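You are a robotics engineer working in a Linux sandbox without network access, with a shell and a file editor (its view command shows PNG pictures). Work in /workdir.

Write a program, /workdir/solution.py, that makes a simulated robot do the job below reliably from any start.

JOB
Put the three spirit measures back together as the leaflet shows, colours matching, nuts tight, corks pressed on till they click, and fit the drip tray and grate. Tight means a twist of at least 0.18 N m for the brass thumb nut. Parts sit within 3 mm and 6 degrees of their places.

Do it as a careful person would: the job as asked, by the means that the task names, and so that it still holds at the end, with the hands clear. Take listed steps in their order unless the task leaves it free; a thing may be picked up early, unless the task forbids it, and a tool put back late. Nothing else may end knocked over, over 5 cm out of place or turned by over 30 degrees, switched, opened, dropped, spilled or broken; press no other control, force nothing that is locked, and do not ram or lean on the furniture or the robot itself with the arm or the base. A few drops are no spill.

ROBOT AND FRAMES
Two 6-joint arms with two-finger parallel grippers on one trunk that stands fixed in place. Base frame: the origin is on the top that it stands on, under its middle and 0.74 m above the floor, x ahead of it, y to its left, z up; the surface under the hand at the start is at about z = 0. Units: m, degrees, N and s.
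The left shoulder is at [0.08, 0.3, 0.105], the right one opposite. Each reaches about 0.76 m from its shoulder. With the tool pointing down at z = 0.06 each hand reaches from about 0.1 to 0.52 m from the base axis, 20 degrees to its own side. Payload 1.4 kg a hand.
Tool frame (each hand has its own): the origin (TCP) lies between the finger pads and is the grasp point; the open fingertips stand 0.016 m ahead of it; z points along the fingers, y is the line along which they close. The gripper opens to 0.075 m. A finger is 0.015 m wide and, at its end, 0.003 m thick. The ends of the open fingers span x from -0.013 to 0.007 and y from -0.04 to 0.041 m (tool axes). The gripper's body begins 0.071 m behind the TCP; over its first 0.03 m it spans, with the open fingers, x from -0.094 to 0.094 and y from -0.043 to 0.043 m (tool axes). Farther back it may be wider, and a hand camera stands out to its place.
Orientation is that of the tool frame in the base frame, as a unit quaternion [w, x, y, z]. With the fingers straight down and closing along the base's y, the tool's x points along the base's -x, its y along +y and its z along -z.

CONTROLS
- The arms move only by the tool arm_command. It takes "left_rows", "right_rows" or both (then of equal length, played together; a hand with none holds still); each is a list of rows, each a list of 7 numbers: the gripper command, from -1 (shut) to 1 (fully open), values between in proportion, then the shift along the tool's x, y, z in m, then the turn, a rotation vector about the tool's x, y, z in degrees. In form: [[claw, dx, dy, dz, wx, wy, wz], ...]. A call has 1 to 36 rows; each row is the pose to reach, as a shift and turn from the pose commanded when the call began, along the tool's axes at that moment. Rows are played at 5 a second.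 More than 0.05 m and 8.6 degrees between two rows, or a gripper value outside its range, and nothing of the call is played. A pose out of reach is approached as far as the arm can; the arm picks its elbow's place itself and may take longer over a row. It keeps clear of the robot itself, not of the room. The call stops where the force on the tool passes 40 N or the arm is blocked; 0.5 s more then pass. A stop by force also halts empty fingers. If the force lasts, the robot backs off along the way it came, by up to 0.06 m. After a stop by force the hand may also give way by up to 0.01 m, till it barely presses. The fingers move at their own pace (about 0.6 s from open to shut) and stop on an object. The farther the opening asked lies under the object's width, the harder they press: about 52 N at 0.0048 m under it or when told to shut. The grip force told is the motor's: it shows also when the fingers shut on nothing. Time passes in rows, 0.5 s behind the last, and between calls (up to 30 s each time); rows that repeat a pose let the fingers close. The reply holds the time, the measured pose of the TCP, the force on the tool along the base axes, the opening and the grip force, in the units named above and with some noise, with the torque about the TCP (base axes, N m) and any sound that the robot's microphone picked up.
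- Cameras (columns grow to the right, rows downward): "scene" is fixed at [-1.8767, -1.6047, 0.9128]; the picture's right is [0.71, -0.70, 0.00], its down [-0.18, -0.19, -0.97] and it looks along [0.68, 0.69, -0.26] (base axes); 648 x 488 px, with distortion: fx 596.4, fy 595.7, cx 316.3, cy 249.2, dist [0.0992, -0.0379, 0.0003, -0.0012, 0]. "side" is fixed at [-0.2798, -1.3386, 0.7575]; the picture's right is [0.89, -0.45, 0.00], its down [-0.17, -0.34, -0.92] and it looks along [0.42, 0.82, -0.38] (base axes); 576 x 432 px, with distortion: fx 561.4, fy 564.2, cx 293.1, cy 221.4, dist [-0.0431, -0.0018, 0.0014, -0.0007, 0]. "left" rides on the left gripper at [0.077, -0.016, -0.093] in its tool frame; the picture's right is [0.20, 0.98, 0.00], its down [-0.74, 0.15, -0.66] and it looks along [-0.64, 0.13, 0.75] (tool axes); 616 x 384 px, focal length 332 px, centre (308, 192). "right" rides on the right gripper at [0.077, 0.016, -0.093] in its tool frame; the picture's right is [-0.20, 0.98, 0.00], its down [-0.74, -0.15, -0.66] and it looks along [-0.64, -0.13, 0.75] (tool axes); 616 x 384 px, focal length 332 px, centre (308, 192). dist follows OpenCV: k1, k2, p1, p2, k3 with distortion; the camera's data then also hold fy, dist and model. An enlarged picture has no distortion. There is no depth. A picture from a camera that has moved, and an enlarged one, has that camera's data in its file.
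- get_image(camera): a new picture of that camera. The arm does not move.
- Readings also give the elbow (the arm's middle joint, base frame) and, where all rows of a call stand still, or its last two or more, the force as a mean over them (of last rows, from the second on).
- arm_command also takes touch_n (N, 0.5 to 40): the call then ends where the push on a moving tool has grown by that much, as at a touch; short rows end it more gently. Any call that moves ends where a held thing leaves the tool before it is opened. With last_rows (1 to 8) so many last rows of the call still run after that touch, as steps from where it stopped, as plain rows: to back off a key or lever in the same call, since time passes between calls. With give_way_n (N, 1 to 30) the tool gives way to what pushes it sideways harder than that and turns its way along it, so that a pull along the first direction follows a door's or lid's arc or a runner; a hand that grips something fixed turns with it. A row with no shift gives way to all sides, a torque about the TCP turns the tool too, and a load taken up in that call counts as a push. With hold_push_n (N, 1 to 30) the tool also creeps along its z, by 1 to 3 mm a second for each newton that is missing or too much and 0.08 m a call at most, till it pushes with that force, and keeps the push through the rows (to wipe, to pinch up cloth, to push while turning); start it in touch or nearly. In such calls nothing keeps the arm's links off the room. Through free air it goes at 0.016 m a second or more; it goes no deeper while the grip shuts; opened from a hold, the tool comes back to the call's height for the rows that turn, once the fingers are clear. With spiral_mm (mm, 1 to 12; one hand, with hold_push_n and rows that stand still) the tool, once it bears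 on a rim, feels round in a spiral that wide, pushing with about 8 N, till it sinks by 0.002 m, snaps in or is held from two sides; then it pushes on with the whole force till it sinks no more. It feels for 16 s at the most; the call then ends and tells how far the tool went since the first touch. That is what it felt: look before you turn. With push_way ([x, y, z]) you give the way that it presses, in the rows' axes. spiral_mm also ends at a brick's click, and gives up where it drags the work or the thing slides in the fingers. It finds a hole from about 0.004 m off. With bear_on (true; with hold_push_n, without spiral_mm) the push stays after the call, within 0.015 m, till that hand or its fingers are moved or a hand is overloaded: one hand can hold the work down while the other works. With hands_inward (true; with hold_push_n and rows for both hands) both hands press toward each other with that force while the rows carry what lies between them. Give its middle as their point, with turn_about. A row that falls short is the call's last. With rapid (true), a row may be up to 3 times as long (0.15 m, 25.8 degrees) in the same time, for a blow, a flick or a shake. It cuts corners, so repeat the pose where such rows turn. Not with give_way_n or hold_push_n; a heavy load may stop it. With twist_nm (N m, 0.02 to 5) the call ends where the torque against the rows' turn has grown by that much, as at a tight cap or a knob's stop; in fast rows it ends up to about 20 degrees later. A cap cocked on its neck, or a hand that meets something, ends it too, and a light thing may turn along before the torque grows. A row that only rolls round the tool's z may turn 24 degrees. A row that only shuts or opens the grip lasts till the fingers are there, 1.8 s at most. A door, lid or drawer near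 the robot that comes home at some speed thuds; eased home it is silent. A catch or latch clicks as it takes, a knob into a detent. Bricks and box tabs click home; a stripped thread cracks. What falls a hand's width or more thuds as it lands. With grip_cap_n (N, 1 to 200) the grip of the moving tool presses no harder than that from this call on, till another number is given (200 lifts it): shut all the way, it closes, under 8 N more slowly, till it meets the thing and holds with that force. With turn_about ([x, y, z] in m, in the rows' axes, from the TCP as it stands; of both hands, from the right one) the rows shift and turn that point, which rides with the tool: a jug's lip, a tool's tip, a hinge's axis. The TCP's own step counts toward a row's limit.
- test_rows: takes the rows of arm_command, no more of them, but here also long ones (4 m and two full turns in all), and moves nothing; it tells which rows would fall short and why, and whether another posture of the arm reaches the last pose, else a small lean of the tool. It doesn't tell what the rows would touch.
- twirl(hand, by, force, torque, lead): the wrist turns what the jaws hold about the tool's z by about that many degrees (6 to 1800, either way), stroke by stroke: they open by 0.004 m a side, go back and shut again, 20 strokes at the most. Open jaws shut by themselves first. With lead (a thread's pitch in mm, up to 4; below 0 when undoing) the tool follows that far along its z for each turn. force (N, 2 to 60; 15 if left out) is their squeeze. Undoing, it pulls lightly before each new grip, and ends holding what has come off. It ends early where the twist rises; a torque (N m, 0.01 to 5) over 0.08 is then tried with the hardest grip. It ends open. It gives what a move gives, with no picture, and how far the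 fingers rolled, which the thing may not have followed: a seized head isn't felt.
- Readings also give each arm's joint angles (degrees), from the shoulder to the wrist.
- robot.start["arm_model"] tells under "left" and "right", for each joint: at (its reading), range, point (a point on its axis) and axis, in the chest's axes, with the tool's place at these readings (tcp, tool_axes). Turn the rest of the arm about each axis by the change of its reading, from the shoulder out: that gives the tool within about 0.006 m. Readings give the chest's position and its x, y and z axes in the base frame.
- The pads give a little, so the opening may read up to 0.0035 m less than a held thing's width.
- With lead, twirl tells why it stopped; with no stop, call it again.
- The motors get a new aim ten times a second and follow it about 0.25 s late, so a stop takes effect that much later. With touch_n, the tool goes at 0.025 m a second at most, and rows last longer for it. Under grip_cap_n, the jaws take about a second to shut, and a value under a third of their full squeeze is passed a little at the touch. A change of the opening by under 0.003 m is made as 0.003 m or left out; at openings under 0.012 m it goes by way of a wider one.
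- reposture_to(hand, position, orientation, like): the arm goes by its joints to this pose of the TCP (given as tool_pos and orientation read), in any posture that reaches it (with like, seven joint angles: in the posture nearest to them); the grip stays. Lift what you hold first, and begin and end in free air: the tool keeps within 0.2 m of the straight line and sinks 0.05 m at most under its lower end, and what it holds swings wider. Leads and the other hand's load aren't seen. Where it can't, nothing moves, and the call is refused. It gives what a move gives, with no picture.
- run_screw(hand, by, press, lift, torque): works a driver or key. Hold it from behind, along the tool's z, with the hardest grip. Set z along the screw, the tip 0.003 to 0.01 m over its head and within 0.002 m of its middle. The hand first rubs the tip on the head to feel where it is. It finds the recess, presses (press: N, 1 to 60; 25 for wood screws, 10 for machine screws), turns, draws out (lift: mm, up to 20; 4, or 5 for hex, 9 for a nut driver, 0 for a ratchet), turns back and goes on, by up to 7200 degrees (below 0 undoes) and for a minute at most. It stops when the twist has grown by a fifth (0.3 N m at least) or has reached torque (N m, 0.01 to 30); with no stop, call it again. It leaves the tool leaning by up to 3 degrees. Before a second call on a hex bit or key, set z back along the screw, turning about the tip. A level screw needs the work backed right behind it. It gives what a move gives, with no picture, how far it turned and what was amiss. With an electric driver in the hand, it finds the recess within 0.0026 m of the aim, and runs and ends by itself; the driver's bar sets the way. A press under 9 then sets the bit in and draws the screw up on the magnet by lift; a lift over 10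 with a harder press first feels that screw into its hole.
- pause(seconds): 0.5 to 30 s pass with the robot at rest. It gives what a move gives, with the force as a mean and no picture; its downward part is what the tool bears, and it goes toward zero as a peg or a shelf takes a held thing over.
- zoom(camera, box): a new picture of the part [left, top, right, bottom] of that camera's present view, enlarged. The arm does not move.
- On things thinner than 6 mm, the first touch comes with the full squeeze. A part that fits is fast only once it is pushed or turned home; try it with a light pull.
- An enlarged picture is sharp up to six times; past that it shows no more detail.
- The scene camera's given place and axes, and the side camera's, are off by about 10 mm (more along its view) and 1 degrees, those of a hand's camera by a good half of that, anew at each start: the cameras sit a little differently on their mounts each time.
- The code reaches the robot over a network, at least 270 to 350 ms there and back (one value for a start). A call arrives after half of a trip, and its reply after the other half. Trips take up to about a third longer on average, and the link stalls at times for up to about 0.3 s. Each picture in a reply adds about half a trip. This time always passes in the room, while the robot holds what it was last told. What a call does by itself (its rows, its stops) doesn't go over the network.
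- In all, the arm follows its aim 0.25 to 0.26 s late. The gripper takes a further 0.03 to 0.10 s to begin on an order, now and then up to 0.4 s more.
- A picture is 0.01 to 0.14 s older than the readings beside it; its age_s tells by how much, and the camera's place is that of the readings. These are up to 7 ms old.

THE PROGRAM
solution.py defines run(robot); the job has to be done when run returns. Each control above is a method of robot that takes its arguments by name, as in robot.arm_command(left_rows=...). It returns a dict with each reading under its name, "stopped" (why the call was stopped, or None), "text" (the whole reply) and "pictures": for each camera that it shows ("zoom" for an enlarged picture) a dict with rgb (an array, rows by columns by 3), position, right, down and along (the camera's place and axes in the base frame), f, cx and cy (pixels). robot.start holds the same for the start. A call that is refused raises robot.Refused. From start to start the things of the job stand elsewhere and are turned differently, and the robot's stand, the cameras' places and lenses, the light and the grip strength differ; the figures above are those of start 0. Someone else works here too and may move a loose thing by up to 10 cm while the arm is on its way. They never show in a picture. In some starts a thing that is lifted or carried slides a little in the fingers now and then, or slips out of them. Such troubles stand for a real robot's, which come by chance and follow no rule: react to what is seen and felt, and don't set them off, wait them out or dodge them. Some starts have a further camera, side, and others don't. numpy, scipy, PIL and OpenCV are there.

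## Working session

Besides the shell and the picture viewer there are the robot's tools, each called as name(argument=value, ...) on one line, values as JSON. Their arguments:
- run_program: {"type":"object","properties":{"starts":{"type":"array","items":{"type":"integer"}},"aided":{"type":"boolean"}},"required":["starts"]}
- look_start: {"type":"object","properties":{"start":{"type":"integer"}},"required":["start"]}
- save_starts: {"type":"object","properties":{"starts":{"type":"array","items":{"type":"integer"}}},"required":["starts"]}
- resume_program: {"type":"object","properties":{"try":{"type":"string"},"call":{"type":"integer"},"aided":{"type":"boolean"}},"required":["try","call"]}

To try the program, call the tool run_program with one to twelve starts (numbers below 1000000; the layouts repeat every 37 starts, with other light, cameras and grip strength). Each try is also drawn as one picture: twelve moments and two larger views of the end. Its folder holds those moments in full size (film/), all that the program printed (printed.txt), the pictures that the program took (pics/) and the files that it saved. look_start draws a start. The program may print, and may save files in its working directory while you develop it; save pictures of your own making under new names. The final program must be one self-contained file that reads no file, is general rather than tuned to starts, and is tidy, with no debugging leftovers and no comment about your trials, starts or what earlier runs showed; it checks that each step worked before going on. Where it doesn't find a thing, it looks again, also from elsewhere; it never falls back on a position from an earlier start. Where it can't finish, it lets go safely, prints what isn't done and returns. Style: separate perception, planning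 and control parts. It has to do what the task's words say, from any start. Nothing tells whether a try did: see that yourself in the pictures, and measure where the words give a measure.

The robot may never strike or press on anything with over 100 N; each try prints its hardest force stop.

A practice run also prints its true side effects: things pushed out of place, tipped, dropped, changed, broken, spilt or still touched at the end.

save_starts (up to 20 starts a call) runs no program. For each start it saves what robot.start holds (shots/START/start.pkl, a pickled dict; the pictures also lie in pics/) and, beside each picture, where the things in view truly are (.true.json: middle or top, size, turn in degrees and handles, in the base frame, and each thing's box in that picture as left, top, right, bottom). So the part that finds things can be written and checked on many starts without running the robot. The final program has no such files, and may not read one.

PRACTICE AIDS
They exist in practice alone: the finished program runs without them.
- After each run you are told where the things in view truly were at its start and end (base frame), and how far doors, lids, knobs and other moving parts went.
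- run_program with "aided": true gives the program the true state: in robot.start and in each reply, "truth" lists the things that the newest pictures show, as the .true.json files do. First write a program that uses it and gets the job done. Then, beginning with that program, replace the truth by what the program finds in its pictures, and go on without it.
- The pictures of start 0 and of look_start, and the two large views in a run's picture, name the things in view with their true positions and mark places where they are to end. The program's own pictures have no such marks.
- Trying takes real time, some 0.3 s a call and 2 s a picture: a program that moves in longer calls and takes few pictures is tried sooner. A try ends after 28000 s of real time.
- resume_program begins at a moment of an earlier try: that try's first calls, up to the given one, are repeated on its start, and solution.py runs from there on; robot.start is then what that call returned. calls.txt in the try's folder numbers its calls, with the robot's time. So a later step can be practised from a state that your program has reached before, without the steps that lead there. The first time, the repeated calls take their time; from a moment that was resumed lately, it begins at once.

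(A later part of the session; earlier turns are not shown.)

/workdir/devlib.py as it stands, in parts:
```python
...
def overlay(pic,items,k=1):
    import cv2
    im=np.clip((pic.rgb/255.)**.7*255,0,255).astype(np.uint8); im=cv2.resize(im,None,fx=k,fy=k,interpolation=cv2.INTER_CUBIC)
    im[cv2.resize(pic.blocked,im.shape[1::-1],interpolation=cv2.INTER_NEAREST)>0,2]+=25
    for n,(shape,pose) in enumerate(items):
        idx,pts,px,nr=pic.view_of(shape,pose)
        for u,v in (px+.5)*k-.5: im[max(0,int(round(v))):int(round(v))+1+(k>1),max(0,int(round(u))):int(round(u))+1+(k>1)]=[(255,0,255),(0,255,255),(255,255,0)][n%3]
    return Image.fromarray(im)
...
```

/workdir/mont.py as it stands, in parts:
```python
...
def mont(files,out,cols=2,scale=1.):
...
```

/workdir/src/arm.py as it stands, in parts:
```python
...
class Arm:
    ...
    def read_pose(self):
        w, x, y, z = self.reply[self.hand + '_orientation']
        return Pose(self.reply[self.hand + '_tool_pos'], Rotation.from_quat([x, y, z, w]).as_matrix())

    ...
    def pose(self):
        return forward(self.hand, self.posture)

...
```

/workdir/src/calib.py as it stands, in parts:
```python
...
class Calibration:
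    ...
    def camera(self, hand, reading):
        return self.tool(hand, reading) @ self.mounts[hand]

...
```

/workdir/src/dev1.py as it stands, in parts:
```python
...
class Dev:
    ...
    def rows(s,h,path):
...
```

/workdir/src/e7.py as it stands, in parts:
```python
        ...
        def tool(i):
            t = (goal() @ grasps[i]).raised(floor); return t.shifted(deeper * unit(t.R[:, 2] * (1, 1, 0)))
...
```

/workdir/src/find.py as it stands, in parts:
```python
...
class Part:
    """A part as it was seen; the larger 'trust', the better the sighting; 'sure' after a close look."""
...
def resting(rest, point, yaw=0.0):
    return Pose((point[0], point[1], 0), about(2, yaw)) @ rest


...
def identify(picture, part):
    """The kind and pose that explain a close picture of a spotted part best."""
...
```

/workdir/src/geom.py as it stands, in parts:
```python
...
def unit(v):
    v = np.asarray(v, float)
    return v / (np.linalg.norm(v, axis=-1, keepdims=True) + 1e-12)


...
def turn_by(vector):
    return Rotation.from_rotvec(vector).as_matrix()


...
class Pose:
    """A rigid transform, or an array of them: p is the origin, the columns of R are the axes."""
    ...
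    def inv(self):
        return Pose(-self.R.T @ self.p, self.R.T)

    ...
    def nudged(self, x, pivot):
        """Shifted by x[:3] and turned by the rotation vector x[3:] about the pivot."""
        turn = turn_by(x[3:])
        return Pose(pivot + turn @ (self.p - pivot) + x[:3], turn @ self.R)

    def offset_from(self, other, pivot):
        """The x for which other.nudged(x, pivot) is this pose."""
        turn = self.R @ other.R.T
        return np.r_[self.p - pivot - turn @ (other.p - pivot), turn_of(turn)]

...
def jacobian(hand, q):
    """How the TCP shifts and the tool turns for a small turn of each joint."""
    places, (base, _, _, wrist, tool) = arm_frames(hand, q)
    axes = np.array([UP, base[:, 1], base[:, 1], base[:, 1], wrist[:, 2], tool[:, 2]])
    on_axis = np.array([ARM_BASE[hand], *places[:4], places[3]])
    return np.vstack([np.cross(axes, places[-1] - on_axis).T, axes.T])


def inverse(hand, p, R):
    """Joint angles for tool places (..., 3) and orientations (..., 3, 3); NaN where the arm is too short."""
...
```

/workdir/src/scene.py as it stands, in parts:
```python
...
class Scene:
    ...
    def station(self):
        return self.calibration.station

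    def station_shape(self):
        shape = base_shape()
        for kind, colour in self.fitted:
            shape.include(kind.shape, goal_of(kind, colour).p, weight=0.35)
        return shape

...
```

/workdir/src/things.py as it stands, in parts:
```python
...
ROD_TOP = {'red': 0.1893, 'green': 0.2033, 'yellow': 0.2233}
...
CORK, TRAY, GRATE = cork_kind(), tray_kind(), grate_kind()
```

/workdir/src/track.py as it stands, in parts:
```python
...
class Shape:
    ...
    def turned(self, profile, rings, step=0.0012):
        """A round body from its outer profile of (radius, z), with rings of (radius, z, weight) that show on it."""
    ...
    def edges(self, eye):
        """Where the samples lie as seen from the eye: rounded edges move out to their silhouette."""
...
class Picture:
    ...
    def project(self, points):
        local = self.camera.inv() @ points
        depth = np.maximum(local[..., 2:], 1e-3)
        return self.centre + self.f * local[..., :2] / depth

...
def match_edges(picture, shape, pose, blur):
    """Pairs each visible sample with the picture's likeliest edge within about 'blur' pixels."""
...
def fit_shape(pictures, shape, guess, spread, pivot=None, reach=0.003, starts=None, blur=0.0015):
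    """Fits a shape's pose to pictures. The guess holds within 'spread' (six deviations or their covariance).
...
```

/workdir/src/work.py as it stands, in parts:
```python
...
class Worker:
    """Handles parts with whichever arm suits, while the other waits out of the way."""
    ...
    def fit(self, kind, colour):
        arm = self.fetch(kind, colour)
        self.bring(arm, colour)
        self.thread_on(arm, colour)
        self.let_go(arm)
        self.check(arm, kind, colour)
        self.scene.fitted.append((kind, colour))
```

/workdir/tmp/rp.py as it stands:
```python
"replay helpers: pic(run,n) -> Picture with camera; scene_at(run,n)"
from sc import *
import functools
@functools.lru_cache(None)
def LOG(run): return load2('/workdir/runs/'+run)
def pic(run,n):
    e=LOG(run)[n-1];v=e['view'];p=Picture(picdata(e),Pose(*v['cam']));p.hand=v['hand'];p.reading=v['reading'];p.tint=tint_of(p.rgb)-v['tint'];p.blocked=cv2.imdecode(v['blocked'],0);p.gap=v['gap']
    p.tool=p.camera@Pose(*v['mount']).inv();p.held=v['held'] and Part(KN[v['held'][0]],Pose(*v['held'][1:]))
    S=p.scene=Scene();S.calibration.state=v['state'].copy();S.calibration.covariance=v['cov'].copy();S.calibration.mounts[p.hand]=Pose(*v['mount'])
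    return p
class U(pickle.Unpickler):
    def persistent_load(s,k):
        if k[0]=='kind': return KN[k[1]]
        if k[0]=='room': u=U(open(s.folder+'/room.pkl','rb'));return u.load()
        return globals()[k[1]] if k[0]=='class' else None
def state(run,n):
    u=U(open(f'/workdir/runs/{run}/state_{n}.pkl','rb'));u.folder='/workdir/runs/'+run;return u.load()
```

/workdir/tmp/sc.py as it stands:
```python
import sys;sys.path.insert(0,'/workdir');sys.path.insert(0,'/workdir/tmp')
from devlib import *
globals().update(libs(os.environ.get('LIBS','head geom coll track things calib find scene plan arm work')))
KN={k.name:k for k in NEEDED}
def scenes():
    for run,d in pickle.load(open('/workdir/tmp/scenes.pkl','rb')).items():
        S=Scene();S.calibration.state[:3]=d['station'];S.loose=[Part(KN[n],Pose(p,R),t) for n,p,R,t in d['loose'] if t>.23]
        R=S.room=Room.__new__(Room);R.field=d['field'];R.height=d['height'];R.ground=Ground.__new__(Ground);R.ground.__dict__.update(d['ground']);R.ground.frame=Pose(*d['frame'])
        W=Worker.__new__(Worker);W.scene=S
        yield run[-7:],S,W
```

View /workdir/tmp/m.png

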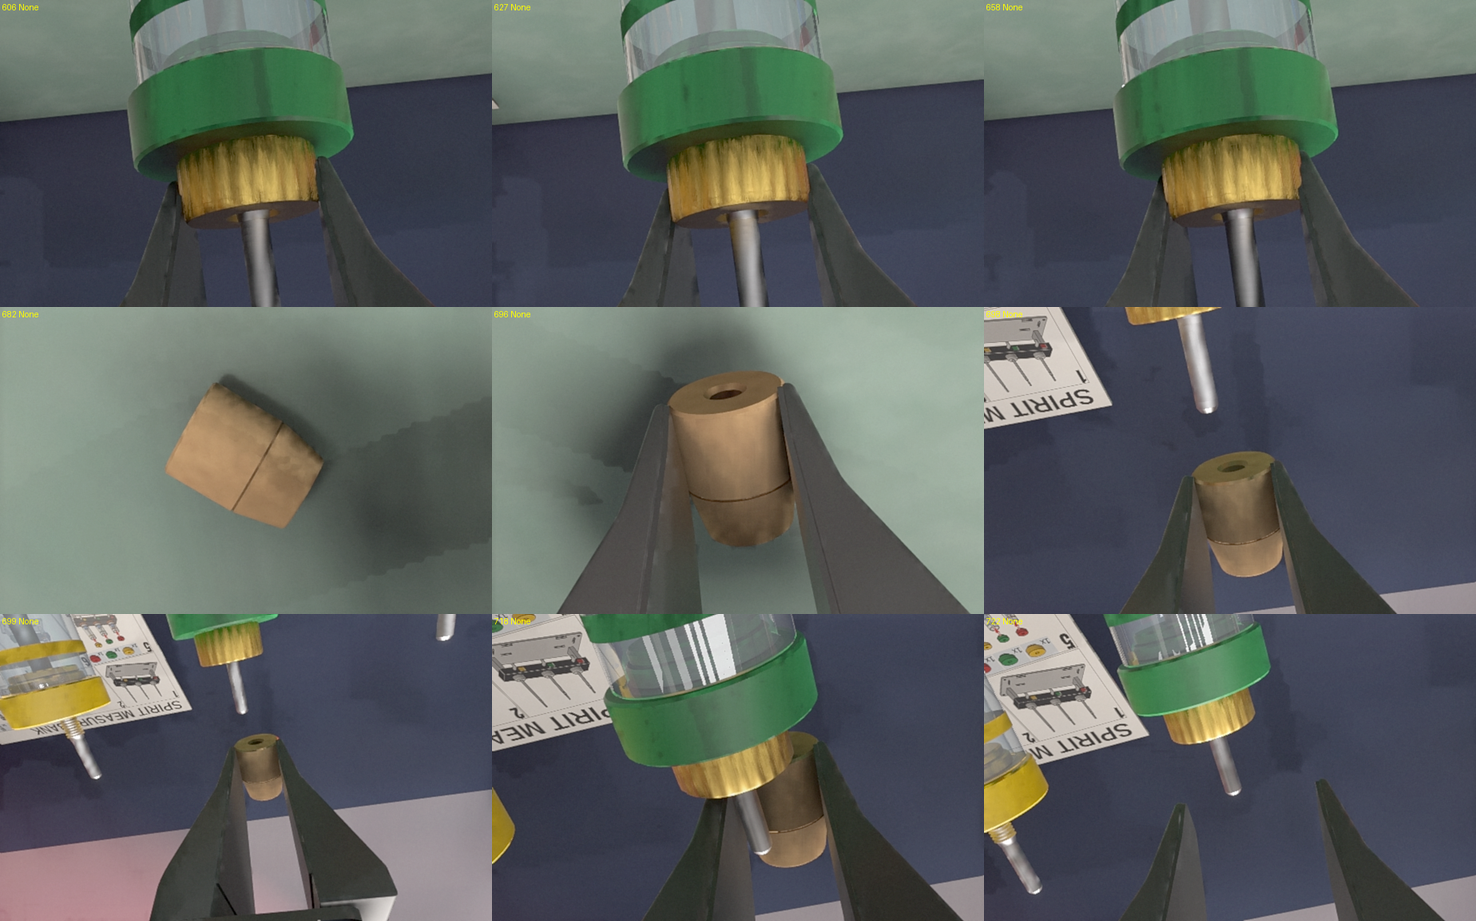

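```bash
cd /workdir
cat tmp/pfit.py; cd tmp; cat > v.py <<'E'
from rp import *
run='021_start0';ims=[]
w=state(run,703);S=w.scene
for n in (698,699,718,696):
    p=pic(run,n);cal=p.scene.calibration
    cam=S.calibration.camera(p.hand,p.reading) if n>696 else p.camera
    p.camera=cam;tool=cam@cal.mounts[p.hand].inv()
    held=tool@w.arms['right'].held.pose
    ims.append(overlay(p,[(S.station_shape(),S.station),(CORK.shape,held)],2))
    print(n,p.f,cam.p,unit(held.p-cam.p),np.linalg.norm(held.p-cam.p),held.p,S.station@(0,0,ROD_TOP['green']))
mont(ims,'/workdir/tmp/m.png',2,.8)
E
python3 v.py
```

```text
import sys;sys.path.insert(0,'/workdir')
from devlib import *
globals().update(libs())
from scipy.optimize import least_squares
class Rec(Shape):
    "keeps sample counts fixed while sizes vary"
    counts=None
    def __init__(s): super().__init__(); s.i=0
    def n(s,n):
        if s.i>=len(Rec.counts): Rec.counts.append(n)
        s.i+=1; return Rec.counts[s.i-1]
    def line(s,a,b,radius=0.,step=.003,weight=1.,taper=0.):
        L=np.linalg.norm(np.subtract(a,b)); super().line(a,b,radius,L/s.n(max(2,round(L/step))),weight,taper)
    def circle(s,radius,z,x=0.,y=0.,step=.002,weight=1.): super().circle(radius,z,x,y,2*np.pi*radius/s.n(max(12,round(2*np.pi*radius/step))),weight)
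def pictures(run,ns_):
    "replays the calibration; returns pictures with true cameras"
    L=load2(run);cal=Calibration();cal.state[:3]=(.3425,-.151,0);out={};sh=base_shape()
    class R: start=L[0]['last']
    arms={h:Arm(R,h,cal) for h in HANDS};seen=set();prev=None
    for e in L:
        if e.get('pics'):
            h=e['args']['camera'];a=arms[h];a.reply=e['last']
            if h not in seen: seen.add(h);p=Picture(picdata(e),nominal_mount(h));cal.mounts[h]=fit_mount(h,[p]);continue
            if 'fix' in e:
                h,q,cam,info,sup=e['fix'];piv=cal.station@[0,0,.12];ps=[a.framed(picdata(x)) for x in(L[e['n']-2],e)];cal.moved(h,1)
                st=ps[0].camera@Pose(cam['p'],cam['R']).inv();cal.learn(h,a.reading,fit_shape(ps,sh,cal.station,cal.spread(h,a.reading,piv),piv,start=st,blur=.001))
    for h in HANDS: cal.moved(h,9)
    for n in ns_:
        e=L[n-1];a=arms[e['args']['camera']];a.reply=e['last'];out[n]=a.framed(picdata(e))
    return out
def refine(make,P0,items,fixed=(),sig=.001,its=5,spread=(.01,.01,.004,.015,.015,.05),blur0=.001,reach=.02):
    "items: list of (pictures, guess pose)"
    names=list(P0);p=np.array(list(P0.values()))/1000.;p0=p.copy();Rec.counts=[]
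    mk=lambda x:make(type('o',(),dict(zip(names,x))))
    sh=mk(p);poses=[]
    for ps,g in items:
        fs=[fit_shape(ps,sh,g,spread,reach=reach,start=g.shifted(ps[0].camera.R[:,2]*dz),blur=blur0) for dz in((-.008,0,.008) if reach else (0,))];poses.append(max(fs,key=lambda f:f.support).pose)
    sg=np.array([1e-6 if k in fixed else sig for k in names])
    for it in range(its):
        sh=mk(p);M=[]
        for gi,(ps,g) in enumerate(items):
            for pic in ps:
                w=max(1,[.0008,.0005,.0003,.0002,.0002,.0002][it]*pic.f/np.linalg.norm(g.p-pic.camera.p))
                idx,pts,px,nr,off,odds=match_edges(pic,sh,poses[gi],w);M.append((gi,pic,idx,px+nr*off[:,None],nr,np.sqrt(odds*sh.rows[idx,7])))
        cache={}
        def res(x):
            k=tuple(x[:len(p)])
            if k not in cache: cache.clear();cache[k]=mk(x[:len(p)])
            s=cache[k];out=[(x[:len(p)]-p0)/sg]
            for gi,pic,idx,t,nr,w in M:
                pose=poses[gi].nudged(x[len(p)+6*gi:][:6],poses[gi].p)
                out+=[((pic.project(pose@s.edges(pose.inv()@pic.camera.p)[idx])-t)*nr).sum(1)*w*.5,pose.offset_from(items[gi][1],items[gi][1].p)/spread]
            return np.concatenate(out)
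        r=least_squares(res,np.r_[p,np.zeros(6*len(items))],x_scale=.001,loss='soft_l1',max_nfev=4)
        p=r.x[:len(p)];poses=[P.nudged(r.x[len(p)+6*i:][:6],P.p) for i,P in enumerate(poses)]
    sh=mk(p);print({k:round(float(v)*1000,2) for k,v in zip(names,p)},'rms %.2f'%np.sqrt(np.mean(r.fun**2)))
    for (ps,g),P in zip(items,poses):
        x=P.offset_from(g,g.p);print('   ',(x[:3]*1000).round(1),'depth',round(x[:3]@unit(g.p-ps[0].camera.p)*1000,1),np.degrees(x[3:]).round(1),'sup %.2f'%fit_shape(ps,sh,P,spread,blur=.0003).support)
    return [overlay(ps[0],[(sh,P)]) for (ps,g),P in zip(items,poses)]
def ring(g): return Rec().turned([(g.r,g.c),(g.r,g.h-g.c)],[(g.r,g.c,1),(g.r,g.h-g.c,1),(g.ri,g.h-g.ci,1)])
def flo(g): return Rec().turned([(g.r,g.c),(g.r,g.h-g.c),(g.r-g.c,g.h)],[(g.r,g.c,1),(g.r,g.h-g.c,1),(g.r-g.c,g.h,.5),(g.ri,g.h,1)])
def head(g): return Rec().turned([(g.r,g.b),(g.r,g.h-g.c),(g.r-g.c,g.h)],[(g.r,g.b,1),(g.r,g.h-g.c,1),(g.r-g.c,g.h,.5),(g.ri,g.h,1)])
def nut(g): return Rec().turned([(g.r,g.c),(g.r,g.h-g.c),(g.rt,g.h)],[(g.r,g.c,1),(g.rt,g.h,1),(g.ri,g.h,1)])
def cork(g): return Rec().turned([(g.r-g.c,0),(g.r,g.c),(g.r,g.m),(g.rt,g.h)],[(g.r,g.c,1),(g.r,g.m,.5),(g.rt,g.h,1),(g.ri,0,1),(g.rd,g.h,1)])
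def tube(H):
    def f(g):
        s=Rec();s.turned([(g.r,0),(g.r,H)],[(g.r,0,.3)]+[(g.r,z,1) for z in(g.a,g.a+g.w,H-g.b,H-g.b-g.w)]+[(g.r,H,.3)]);return s
    return f
def tray(g):
    s=Rec();s.box((-g.w,-g.l,0),(g.w,g.l,g.h),rounding=g.c,step=.004)
    s.outline([(i*g.wi,j*g.li,g.h) for i,j in((1,1),(1,-1),(-1,-1),(-1,1))],weight=.3);return s
def grate(g):
    s=Rec()
    for k in range(-2,3): s.box((k*g.p-g.w,-g.l,g.z0),(k*g.p+g.w,g.l,g.z1),weight=0); s.outline([(k*g.p+i*g.w,j*g.l,g.z1) for i,j in((1,1),(1,-1),(-1,-1),(-1,1))],step=.005)
    for k in(1,-1): s.box((-g.ft,k*g.fy-g.fl,g.z1),(g.ft,k*g.fy+g.fl,g.h),step=.002)
    return s
if __name__=='__main__':
    P=pictures('runs/010_start0',list(range(19,40,2))+list(range(51,72,2)));U=lambda x,y,yaw=0:Pose([x,y,0],about(2,np.radians(yaw)));I=[]
    I+=refine(nut,dict(r=13.3,h=12,c=.8,rt=12.9,ri=5.3),[([P[n]],U(.159,-.384)) for n in(21,23)],fixed=['h'])
    I+=refine(head,dict(r=21.5,h=20,b=6,c=.8,ri=5.5),[([P[n]],U(.365,-.374)) for n in(31,33)],fixed=['r','h'])
    I+=refine(flo,dict(r=10.5,h=17,c=.6,ri=6),[([P[n]],U(.435,.158)) for n in(61,63)],fixed=['r'])[:1]
    I+=refine(ring,dict(r=22,h=8,c=.8,ri=16,ci=.8),[([P[n]],U(.247,.303)) for n in(65,)],fixed=['r','h'])
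    for yaw in(90,270): J=refine(cork,dict(r=11.5,h=30,c=.7,m=18,rt=9.2,ri=4.2,rd=3.4),[([P[n]],Pose([.365,.036,.0115],about(2,np.radians(yaw))@about(1,np.pi/2))@Pose([0,0,-.015])) for n in(55,59)],fixed=['h','ri']);I+=J[1:]
    I+=refine(tube(.055),dict(r=19.5,a=10,b=10,w=4.5),[([P[n]],U(.137,-.072)) for n in(37,39)],sig=.002,blur0=.002)[:1]
    I+=refine(tube(.069),dict(r=19.5,a=10,b=10,w=4.5),[([P[n]],U(.517,-.114)) for n in(35,)],sig=.002,blur0=.002)
    I+=refine(tube(.089),dict(r=19.5,a=10,b=10,w=4.5),[([P[n]],U(.312,.049)) for n in(51,53)],sig=.002,blur0=.002)[:1]
    I+=refine(tray,dict(w=27.5,l=110,h=17,c=1.5,wi=24.5,li=107),[([P[n]],U(.569,.113,59+90)) for n in(67,69,71)],fixed=['l'],blur0=.002)[2:]
    I+=refine(grate,dict(p=10,w=2.8,l=105.5,z0=10,z1=13,ft=1.5,fy=42,fl=12,h=26),[([P[n]],U(.473,-.464,-106+90)) for n in(25,27,29)],fixed=['l','h'],blur0=.002,sig=.002)
    mont(I,'tmp/m.png',4,.8)
698 623.9 [ 0.2171 -0.1372  0.1751] [ 0.9419 -0.0834  0.3253] 0.13019236706865078 [ 0.3397 -0.1481  0.2175] [ 0.3387 -0.1511  0.2033]
699 331.5 [ 0.2171 -0.1372  0.1751] [ 0.9419 -0.0834  0.3253] 0.13019236706865078 [ 0.3397 -0.1481  0.2175] [ 0.3387 -0.1511  0.2033]
718 676.1 [ 0.2269 -0.1273  0.1309] [ 0.9233 -0.1169  0.3658] 0.1301923670686508 [ 0.3471 -0.1425  0.1785] [ 0.3387 -0.1511  0.2033]
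696 877.8 [ 0.2757 -0.4912  0.1864] [ 0.1981  0.2804 -0.9392] 0.13019236706865084 [ 0.3014 -0.4547  0.0641] [ 0.3387 -0.1511  0.2033]
```

View /workdir/tmp/m.png

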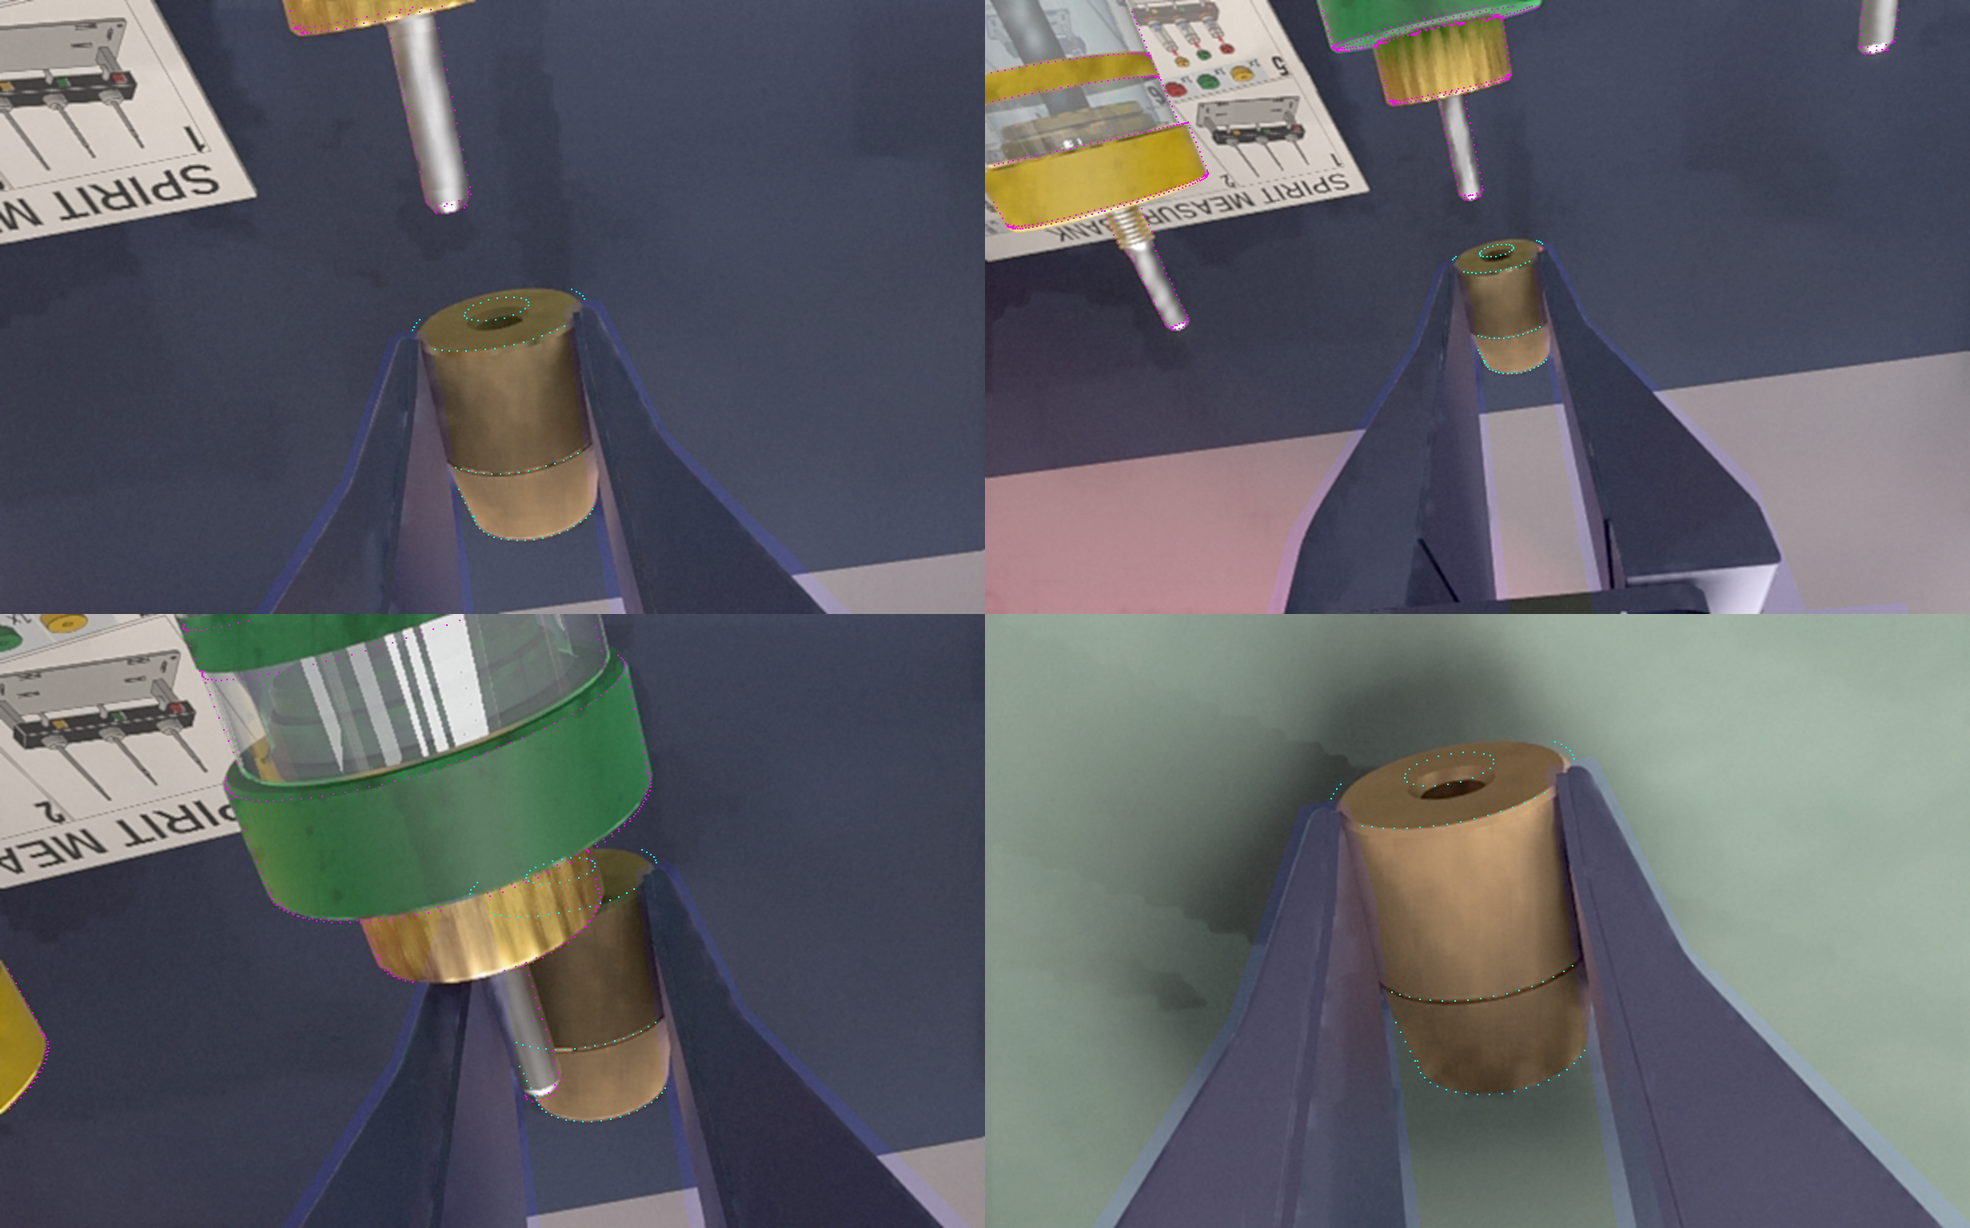

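```bash
cd /workdir/tmp; cat > pfit2.py <<'E'
from rp import *
from scipy.optimize import least_squares
G=Worker.fit.__globals__
class Rec(Shape):
    "keeps sample counts fixed while sizes vary"
    counts=None;i=0
    def n(s,n):
        if Rec.i>=len(Rec.counts): Rec.counts.append(n)
        Rec.i+=1; return Rec.counts[Rec.i-1]
    def line(s,a,b,radius=0.,step=.003,weight=1.,taper=0.):
        L=np.linalg.norm(np.subtract(a,b)); super().line(a,b,radius,L/s.n(max(2,round(L/step))),weight,taper)
    def circle(s,radius,z,x=0.,y=0.,step=.002,weight=1.): super().circle(radius,z,x,y,2*np.pi*radius/s.n(max(12,round(2*np.pi*radius/step))),weight)
def refine(make,P0,items,fixed=(),sig=.001,its=6,spread=(.005,.005,.005,.05,.05,.05),blur0=.0008,reach=.004,k=1):
    "items: list of (picture, guess pose, variant)"
    names=list(P0);p=np.array(list(P0.values()))/1000.;p0=p.copy();V=list({v for _,_,v in items});C={v:[] for v in V}
    def mk(x):
        out={}
        for v in V: Rec.counts=C[v];Rec.i=0;out[v]=make(type('o',(),dict(zip(names,x))),v)
        return out
    sh=mk(p);poses=[fit_shape([pc],sh[v],g,spread,reach=reach,blur=blur0).pose for pc,g,v in items]
    sg=np.array([1e-6 if k in fixed else sig for k in names]);n=len(p)
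    for it in range(its):
        sh=mk(p);M=[]
        for (pc,g,v),P in zip(items,poses):
            w=max(1,[.0008,.0005,.0003,.0002,.0002,.0002][it]*pc.f/np.linalg.norm(g@sh[v].rows[:,:3].mean(0)-pc.camera.p))
            idx,pts,px,nr,off,odds=match_edges(pc,sh[v],P,w);M.append((idx,px+nr*off[:,None],nr,np.sqrt(odds*sh[v].rows[idx,7])))
        def res(s,gi,x):
            pc,g,v=items[gi];idx,t,nr,w=M[gi];pose=poses[gi].nudged(x,poses[gi].p)
            return np.r_[((pc.project(pose@s[v].edges(pose.inv()@pc.camera.p)[idx])-t)*nr).sum(1)*w,pose.offset_from(g,g.p)/spread]
        e=1e-5;S=[mk(p+e*np.eye(n)[j]) for j in range(n)];N=n+6*len(items);H=np.zeros((N,N));b=np.zeros(N);H[:n,:n]=np.diag(sg**-2.);b[:n]=(p-p0)/sg**2;rr=[]
        for gi in range(len(items)):
            r=res(sh,gi,np.zeros(6));J=np.array([res(s,gi,np.zeros(6))-r for s in S]+[res(sh,gi,e*x)-r for x in np.eye(6)]).T/e
            W=1/(1+(r/.5)**2);W[-6:]=1;ix=np.r_[:n,n+6*gi:n+6*gi+6];H[np.ix_(ix,ix)]+=J.T@(J*W[:,None]);b[ix]+=J.T@(W*r);rr.append(r)
        d=-np.linalg.solve(H,b);p=p+d[:n];poses=[P.nudged(d[n+6*i:][:6],P.p) for i,P in enumerate(poses)]
    sh=mk(p);sd=np.sqrt(np.diag(np.linalg.inv(H)))
    print(' '.join('%s=%.2f(%.2f)'%(k,v*1000,s*1000) for k,v,s in zip(names,p,sd)),'rms %.2f'%np.sqrt(np.mean(np.concatenate(rr)**2)))
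    for (pc,g,v),P in zip(items,poses):
        x=P.offset_from(g,g.p);print('   ',(x[:3]*1000).round(1),'depth',round(x[:3]@unit(g.p-pc.camera.p)*1000,1),np.degrees(x[3:]).round(1),'sup %.2f'%fit_shape([pc],sh[v],P,spread,blur=.0003,reach=.001).support)
    return [overlay(pc,[(sh[v],P)],k) for (pc,g,v),P in zip(items,poses)]
def cork(g,v): return Rec().turned([(g.r0,0),(g.r,g.m),(g.rt,g.h)],[(g.r0,0,1),(g.r,g.m,.5),(g.rt,g.h,1),(g.ri,0,1),(g.rd,g.h,1)])
if __name__=='__main__':
    run='021_start0';w=state(run,703);items=[]
    for n in (696,698,699):
        p=pic(run,n);items.append((p,p.tool@w.arms['right'].held.pose,0))
    for n in (682,685):
        p=pic(run,n);items.append((p,identify(p,Part(CORK,resting(CORK.rests[1],(.309,-.442),1.2))).pose,0))
    I=refine(cork,dict(r0=11.4,r=11.4,h=30,m=17.5,rt=8.9,ri=4.2,rd=2.8),items,fixed=['h'],k=2)
    mont([I[i] for i in(0,1,3,4)],'/workdir/tmp/m.png',2,.7)
E
python3 pfit2.py
```

```text
r0=11.28(0.06) r=11.68(0.04) h=30.00(0.00) m=17.55(0.04) rt=9.01(0.06) ri=4.27(0.05) rd=2.86(1.00) rms 0.42
    [ 1.8  3.2 -6.1] depth 6.9 [ 0.2 -0.1 -0.1] sup 0.79
    [ 5.4 -0.6  3.3] depth 6.2 [-0.1 -0.1 -0. ] sup 0.81
    [ 4.8 -0.6  3. ] depth 5.5 [-0.1 -0.  -0. ] sup 0.79
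    [ 3.5 -0.8 -5.4] depth 6.4 [ 0.3 -0.1  0.1] sup 0.76
    [ 1.2  1.8 -5.8] depth 6.1 [ 0.3 -0.1 -0.1] sup 0.78
```

View /workdir/tmp/m.png

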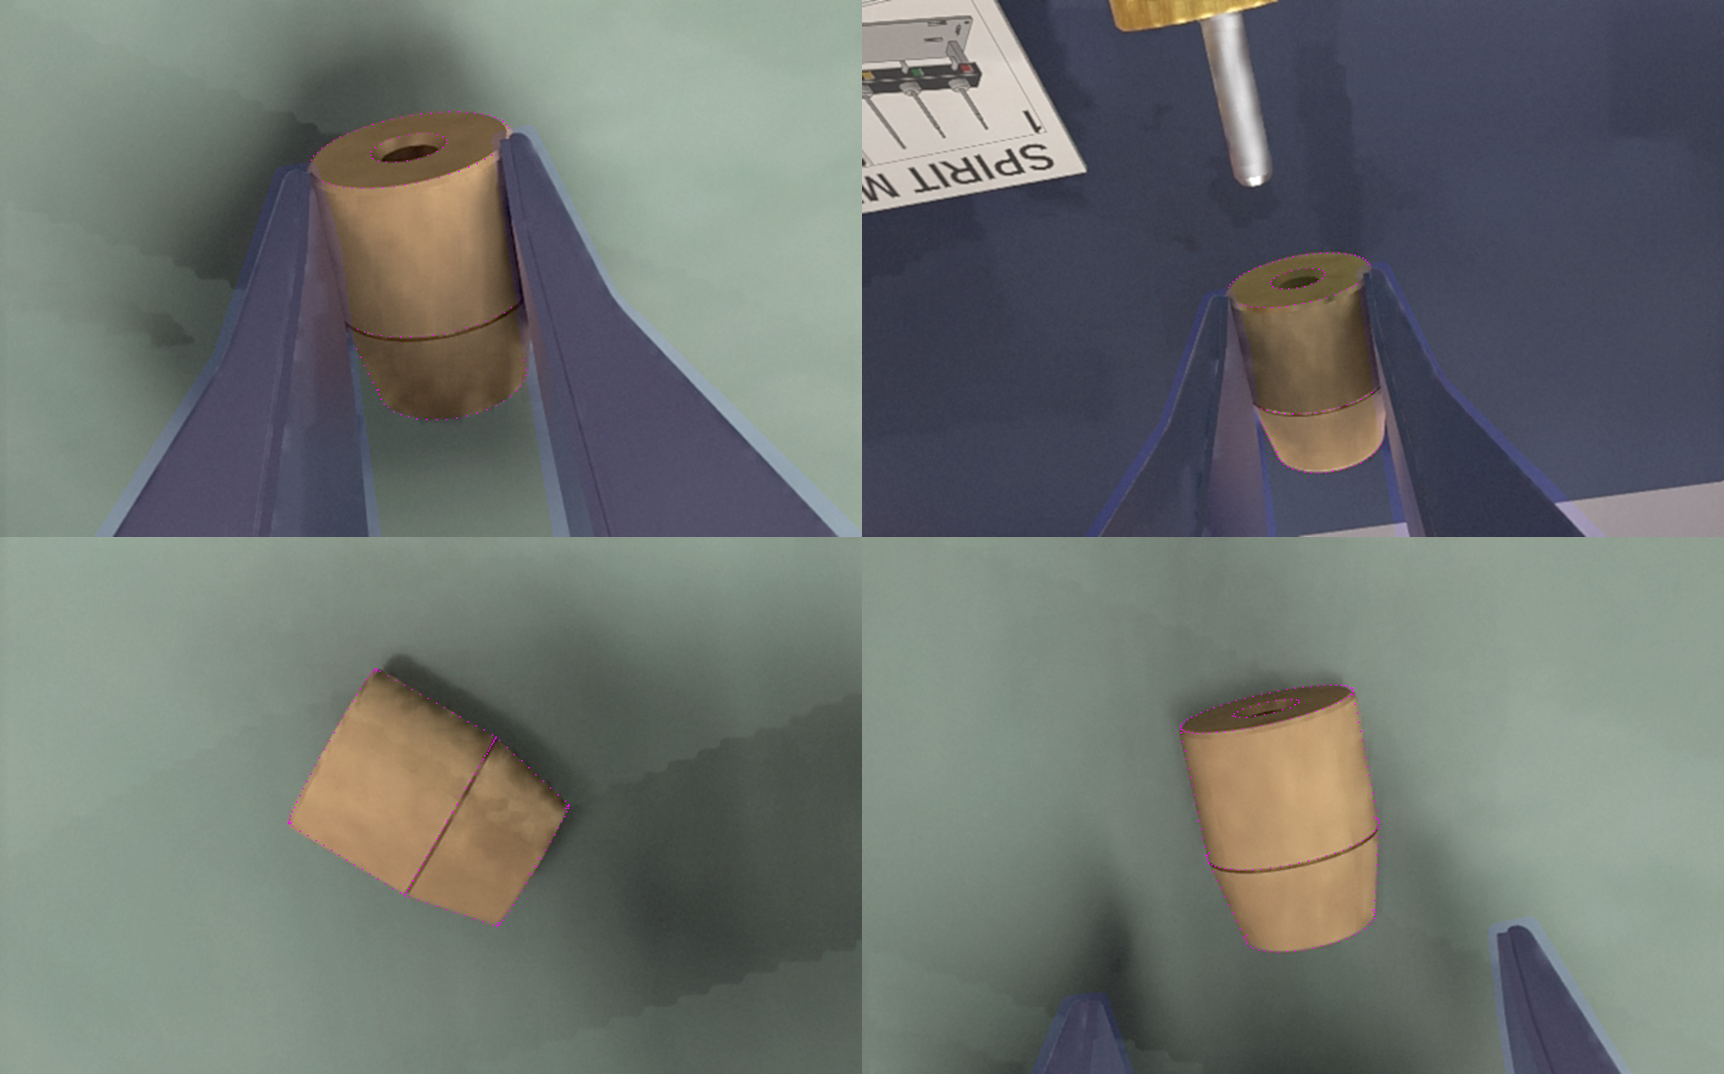

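```bash
cd /workdir/tmp; cat > k.py <<'E'
from rp import *
def data(run,n0,n1,hand,src=None):
    w=state(src or run,n0);a=w.arms[hand];C=a.commanded;out=[]
    for e in LOG(run)[n0:n1]:
        if e['name']=='arm_command' and hand+'_rows' in e['args']:
            r=e['args'][hand+'_rows'][-1];C=C@Pose(r[1:4],turn_by(np.radians(r[4:])));a.reply=e['out'];q=a.reading
            if e['out']['stopped']: C=a.read_pose();continue
            tau=jacobian(hand,q).T@np.r_[e['out'][hand+'_contact_force'],e['out'][hand+'_wrist_torque']]
            out.append((e['n'],q-inverse(hand,C.p,C.R),tau))
    return out
if __name__=='__main__':
  for n,d,t in data('021_start0',703,718,'right'): print(n,np.degrees(d).round(2),t.round(2))
  D=data('021_start0',593,678,'right','016_start0')+data('021_start0',703,718,'right')
  d=np.array([x[1] for x in D]);t=np.array([x[2] for x in D])
  for j in range(6): print(j,np.polyfit(d[:,j],t[:,j],1),np.corrcoef(d[:,j],t[:,j])[0,1])
E
python3 k.py
```

```text
704 [ 0.21  0.42 -0.29 -0.37 -0.37  0.2 ] [-0.25 -0.24 -0.43 -0.16 -0.12 -0.06]
705 [ 0.37  0.12 -0.66 -0.68 -0.43  0.72] [ 0.5  -0.53 -1.17 -0.5   0.15 -0.01]
706 [ 0.24 -0.58 -0.77 -0.68 -0.26  0.59] [ 0.05 -0.84 -1.27 -0.44 -0.13 -0.09]
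707 [ 0.16 -0.59 -0.9  -1.33 -0.34  0.49] [ 0.53 -0.93 -1.31 -0.45  0.06 -0.01]
708 [ 0.16 -0.64 -1.12 -1.59 -0.46  0.49] [ 0.44 -1.12 -1.75 -0.64 -0.   -0.01]
709 [ 0.16 -0.73 -1.31 -1.99 -0.68  0.48] [ 0.46 -1.32 -1.74 -0.58 -0.07 -0.03]
710 [ 0.21 -0.74 -1.68 -2.02 -0.75  0.49] [ 0.19 -1.66 -2.3  -0.79 -0.2  -0.09]
711 [ 0.25 -0.99 -1.55 -2.82 -1.03  0.4 ] [ 0.4  -1.75 -2.57 -0.93 -0.11 -0.04]
712 [ 0.23 -1.06 -1.68 -3.27 -1.15  0.39] [ 0.12 -2.   -2.72 -0.95 -0.32 -0.12]
713 [ 0.26 -1.2  -1.84 -3.56 -1.32  0.4 ] [ 0.52 -1.85 -2.28 -0.77 -0.18 -0.03]
714 [ 0.27 -1.38 -1.87 -4.09 -1.46  0.29] [ 0.38 -2.18 -2.77 -0.94 -0.25 -0.1 ]
715 [ 0.22 -1.63 -1.98 -4.34 -1.46  0.29] [ 0.55 -2.16 -2.49 -0.8  -0.25 -0.07]
716 [ 0.17 -0.41 -1.54 -4.48 -1.11  0.47] [ 0.11 -1.14 -2.61 -1.15  0.05  0.05]
717 [ 0.19  0.13 -1.38 -4.24 -0.83  0.39] [-0.1  -0.6  -1.48 -0.67  0.04  0.04]
0 [51.5233 -0.0384] 0.7391768249173589
1 [34.9489  0.1217] 0.3620897572223622
2 [67.132  -0.4225] 0.9116965916454912
3 [9.0544 0.2277] 0.3320373028356232
4 [-0.3799 -0.0397] -0.029892097760490125
5 [ 9.2573 -0.0635] 0.9596439984081151
```

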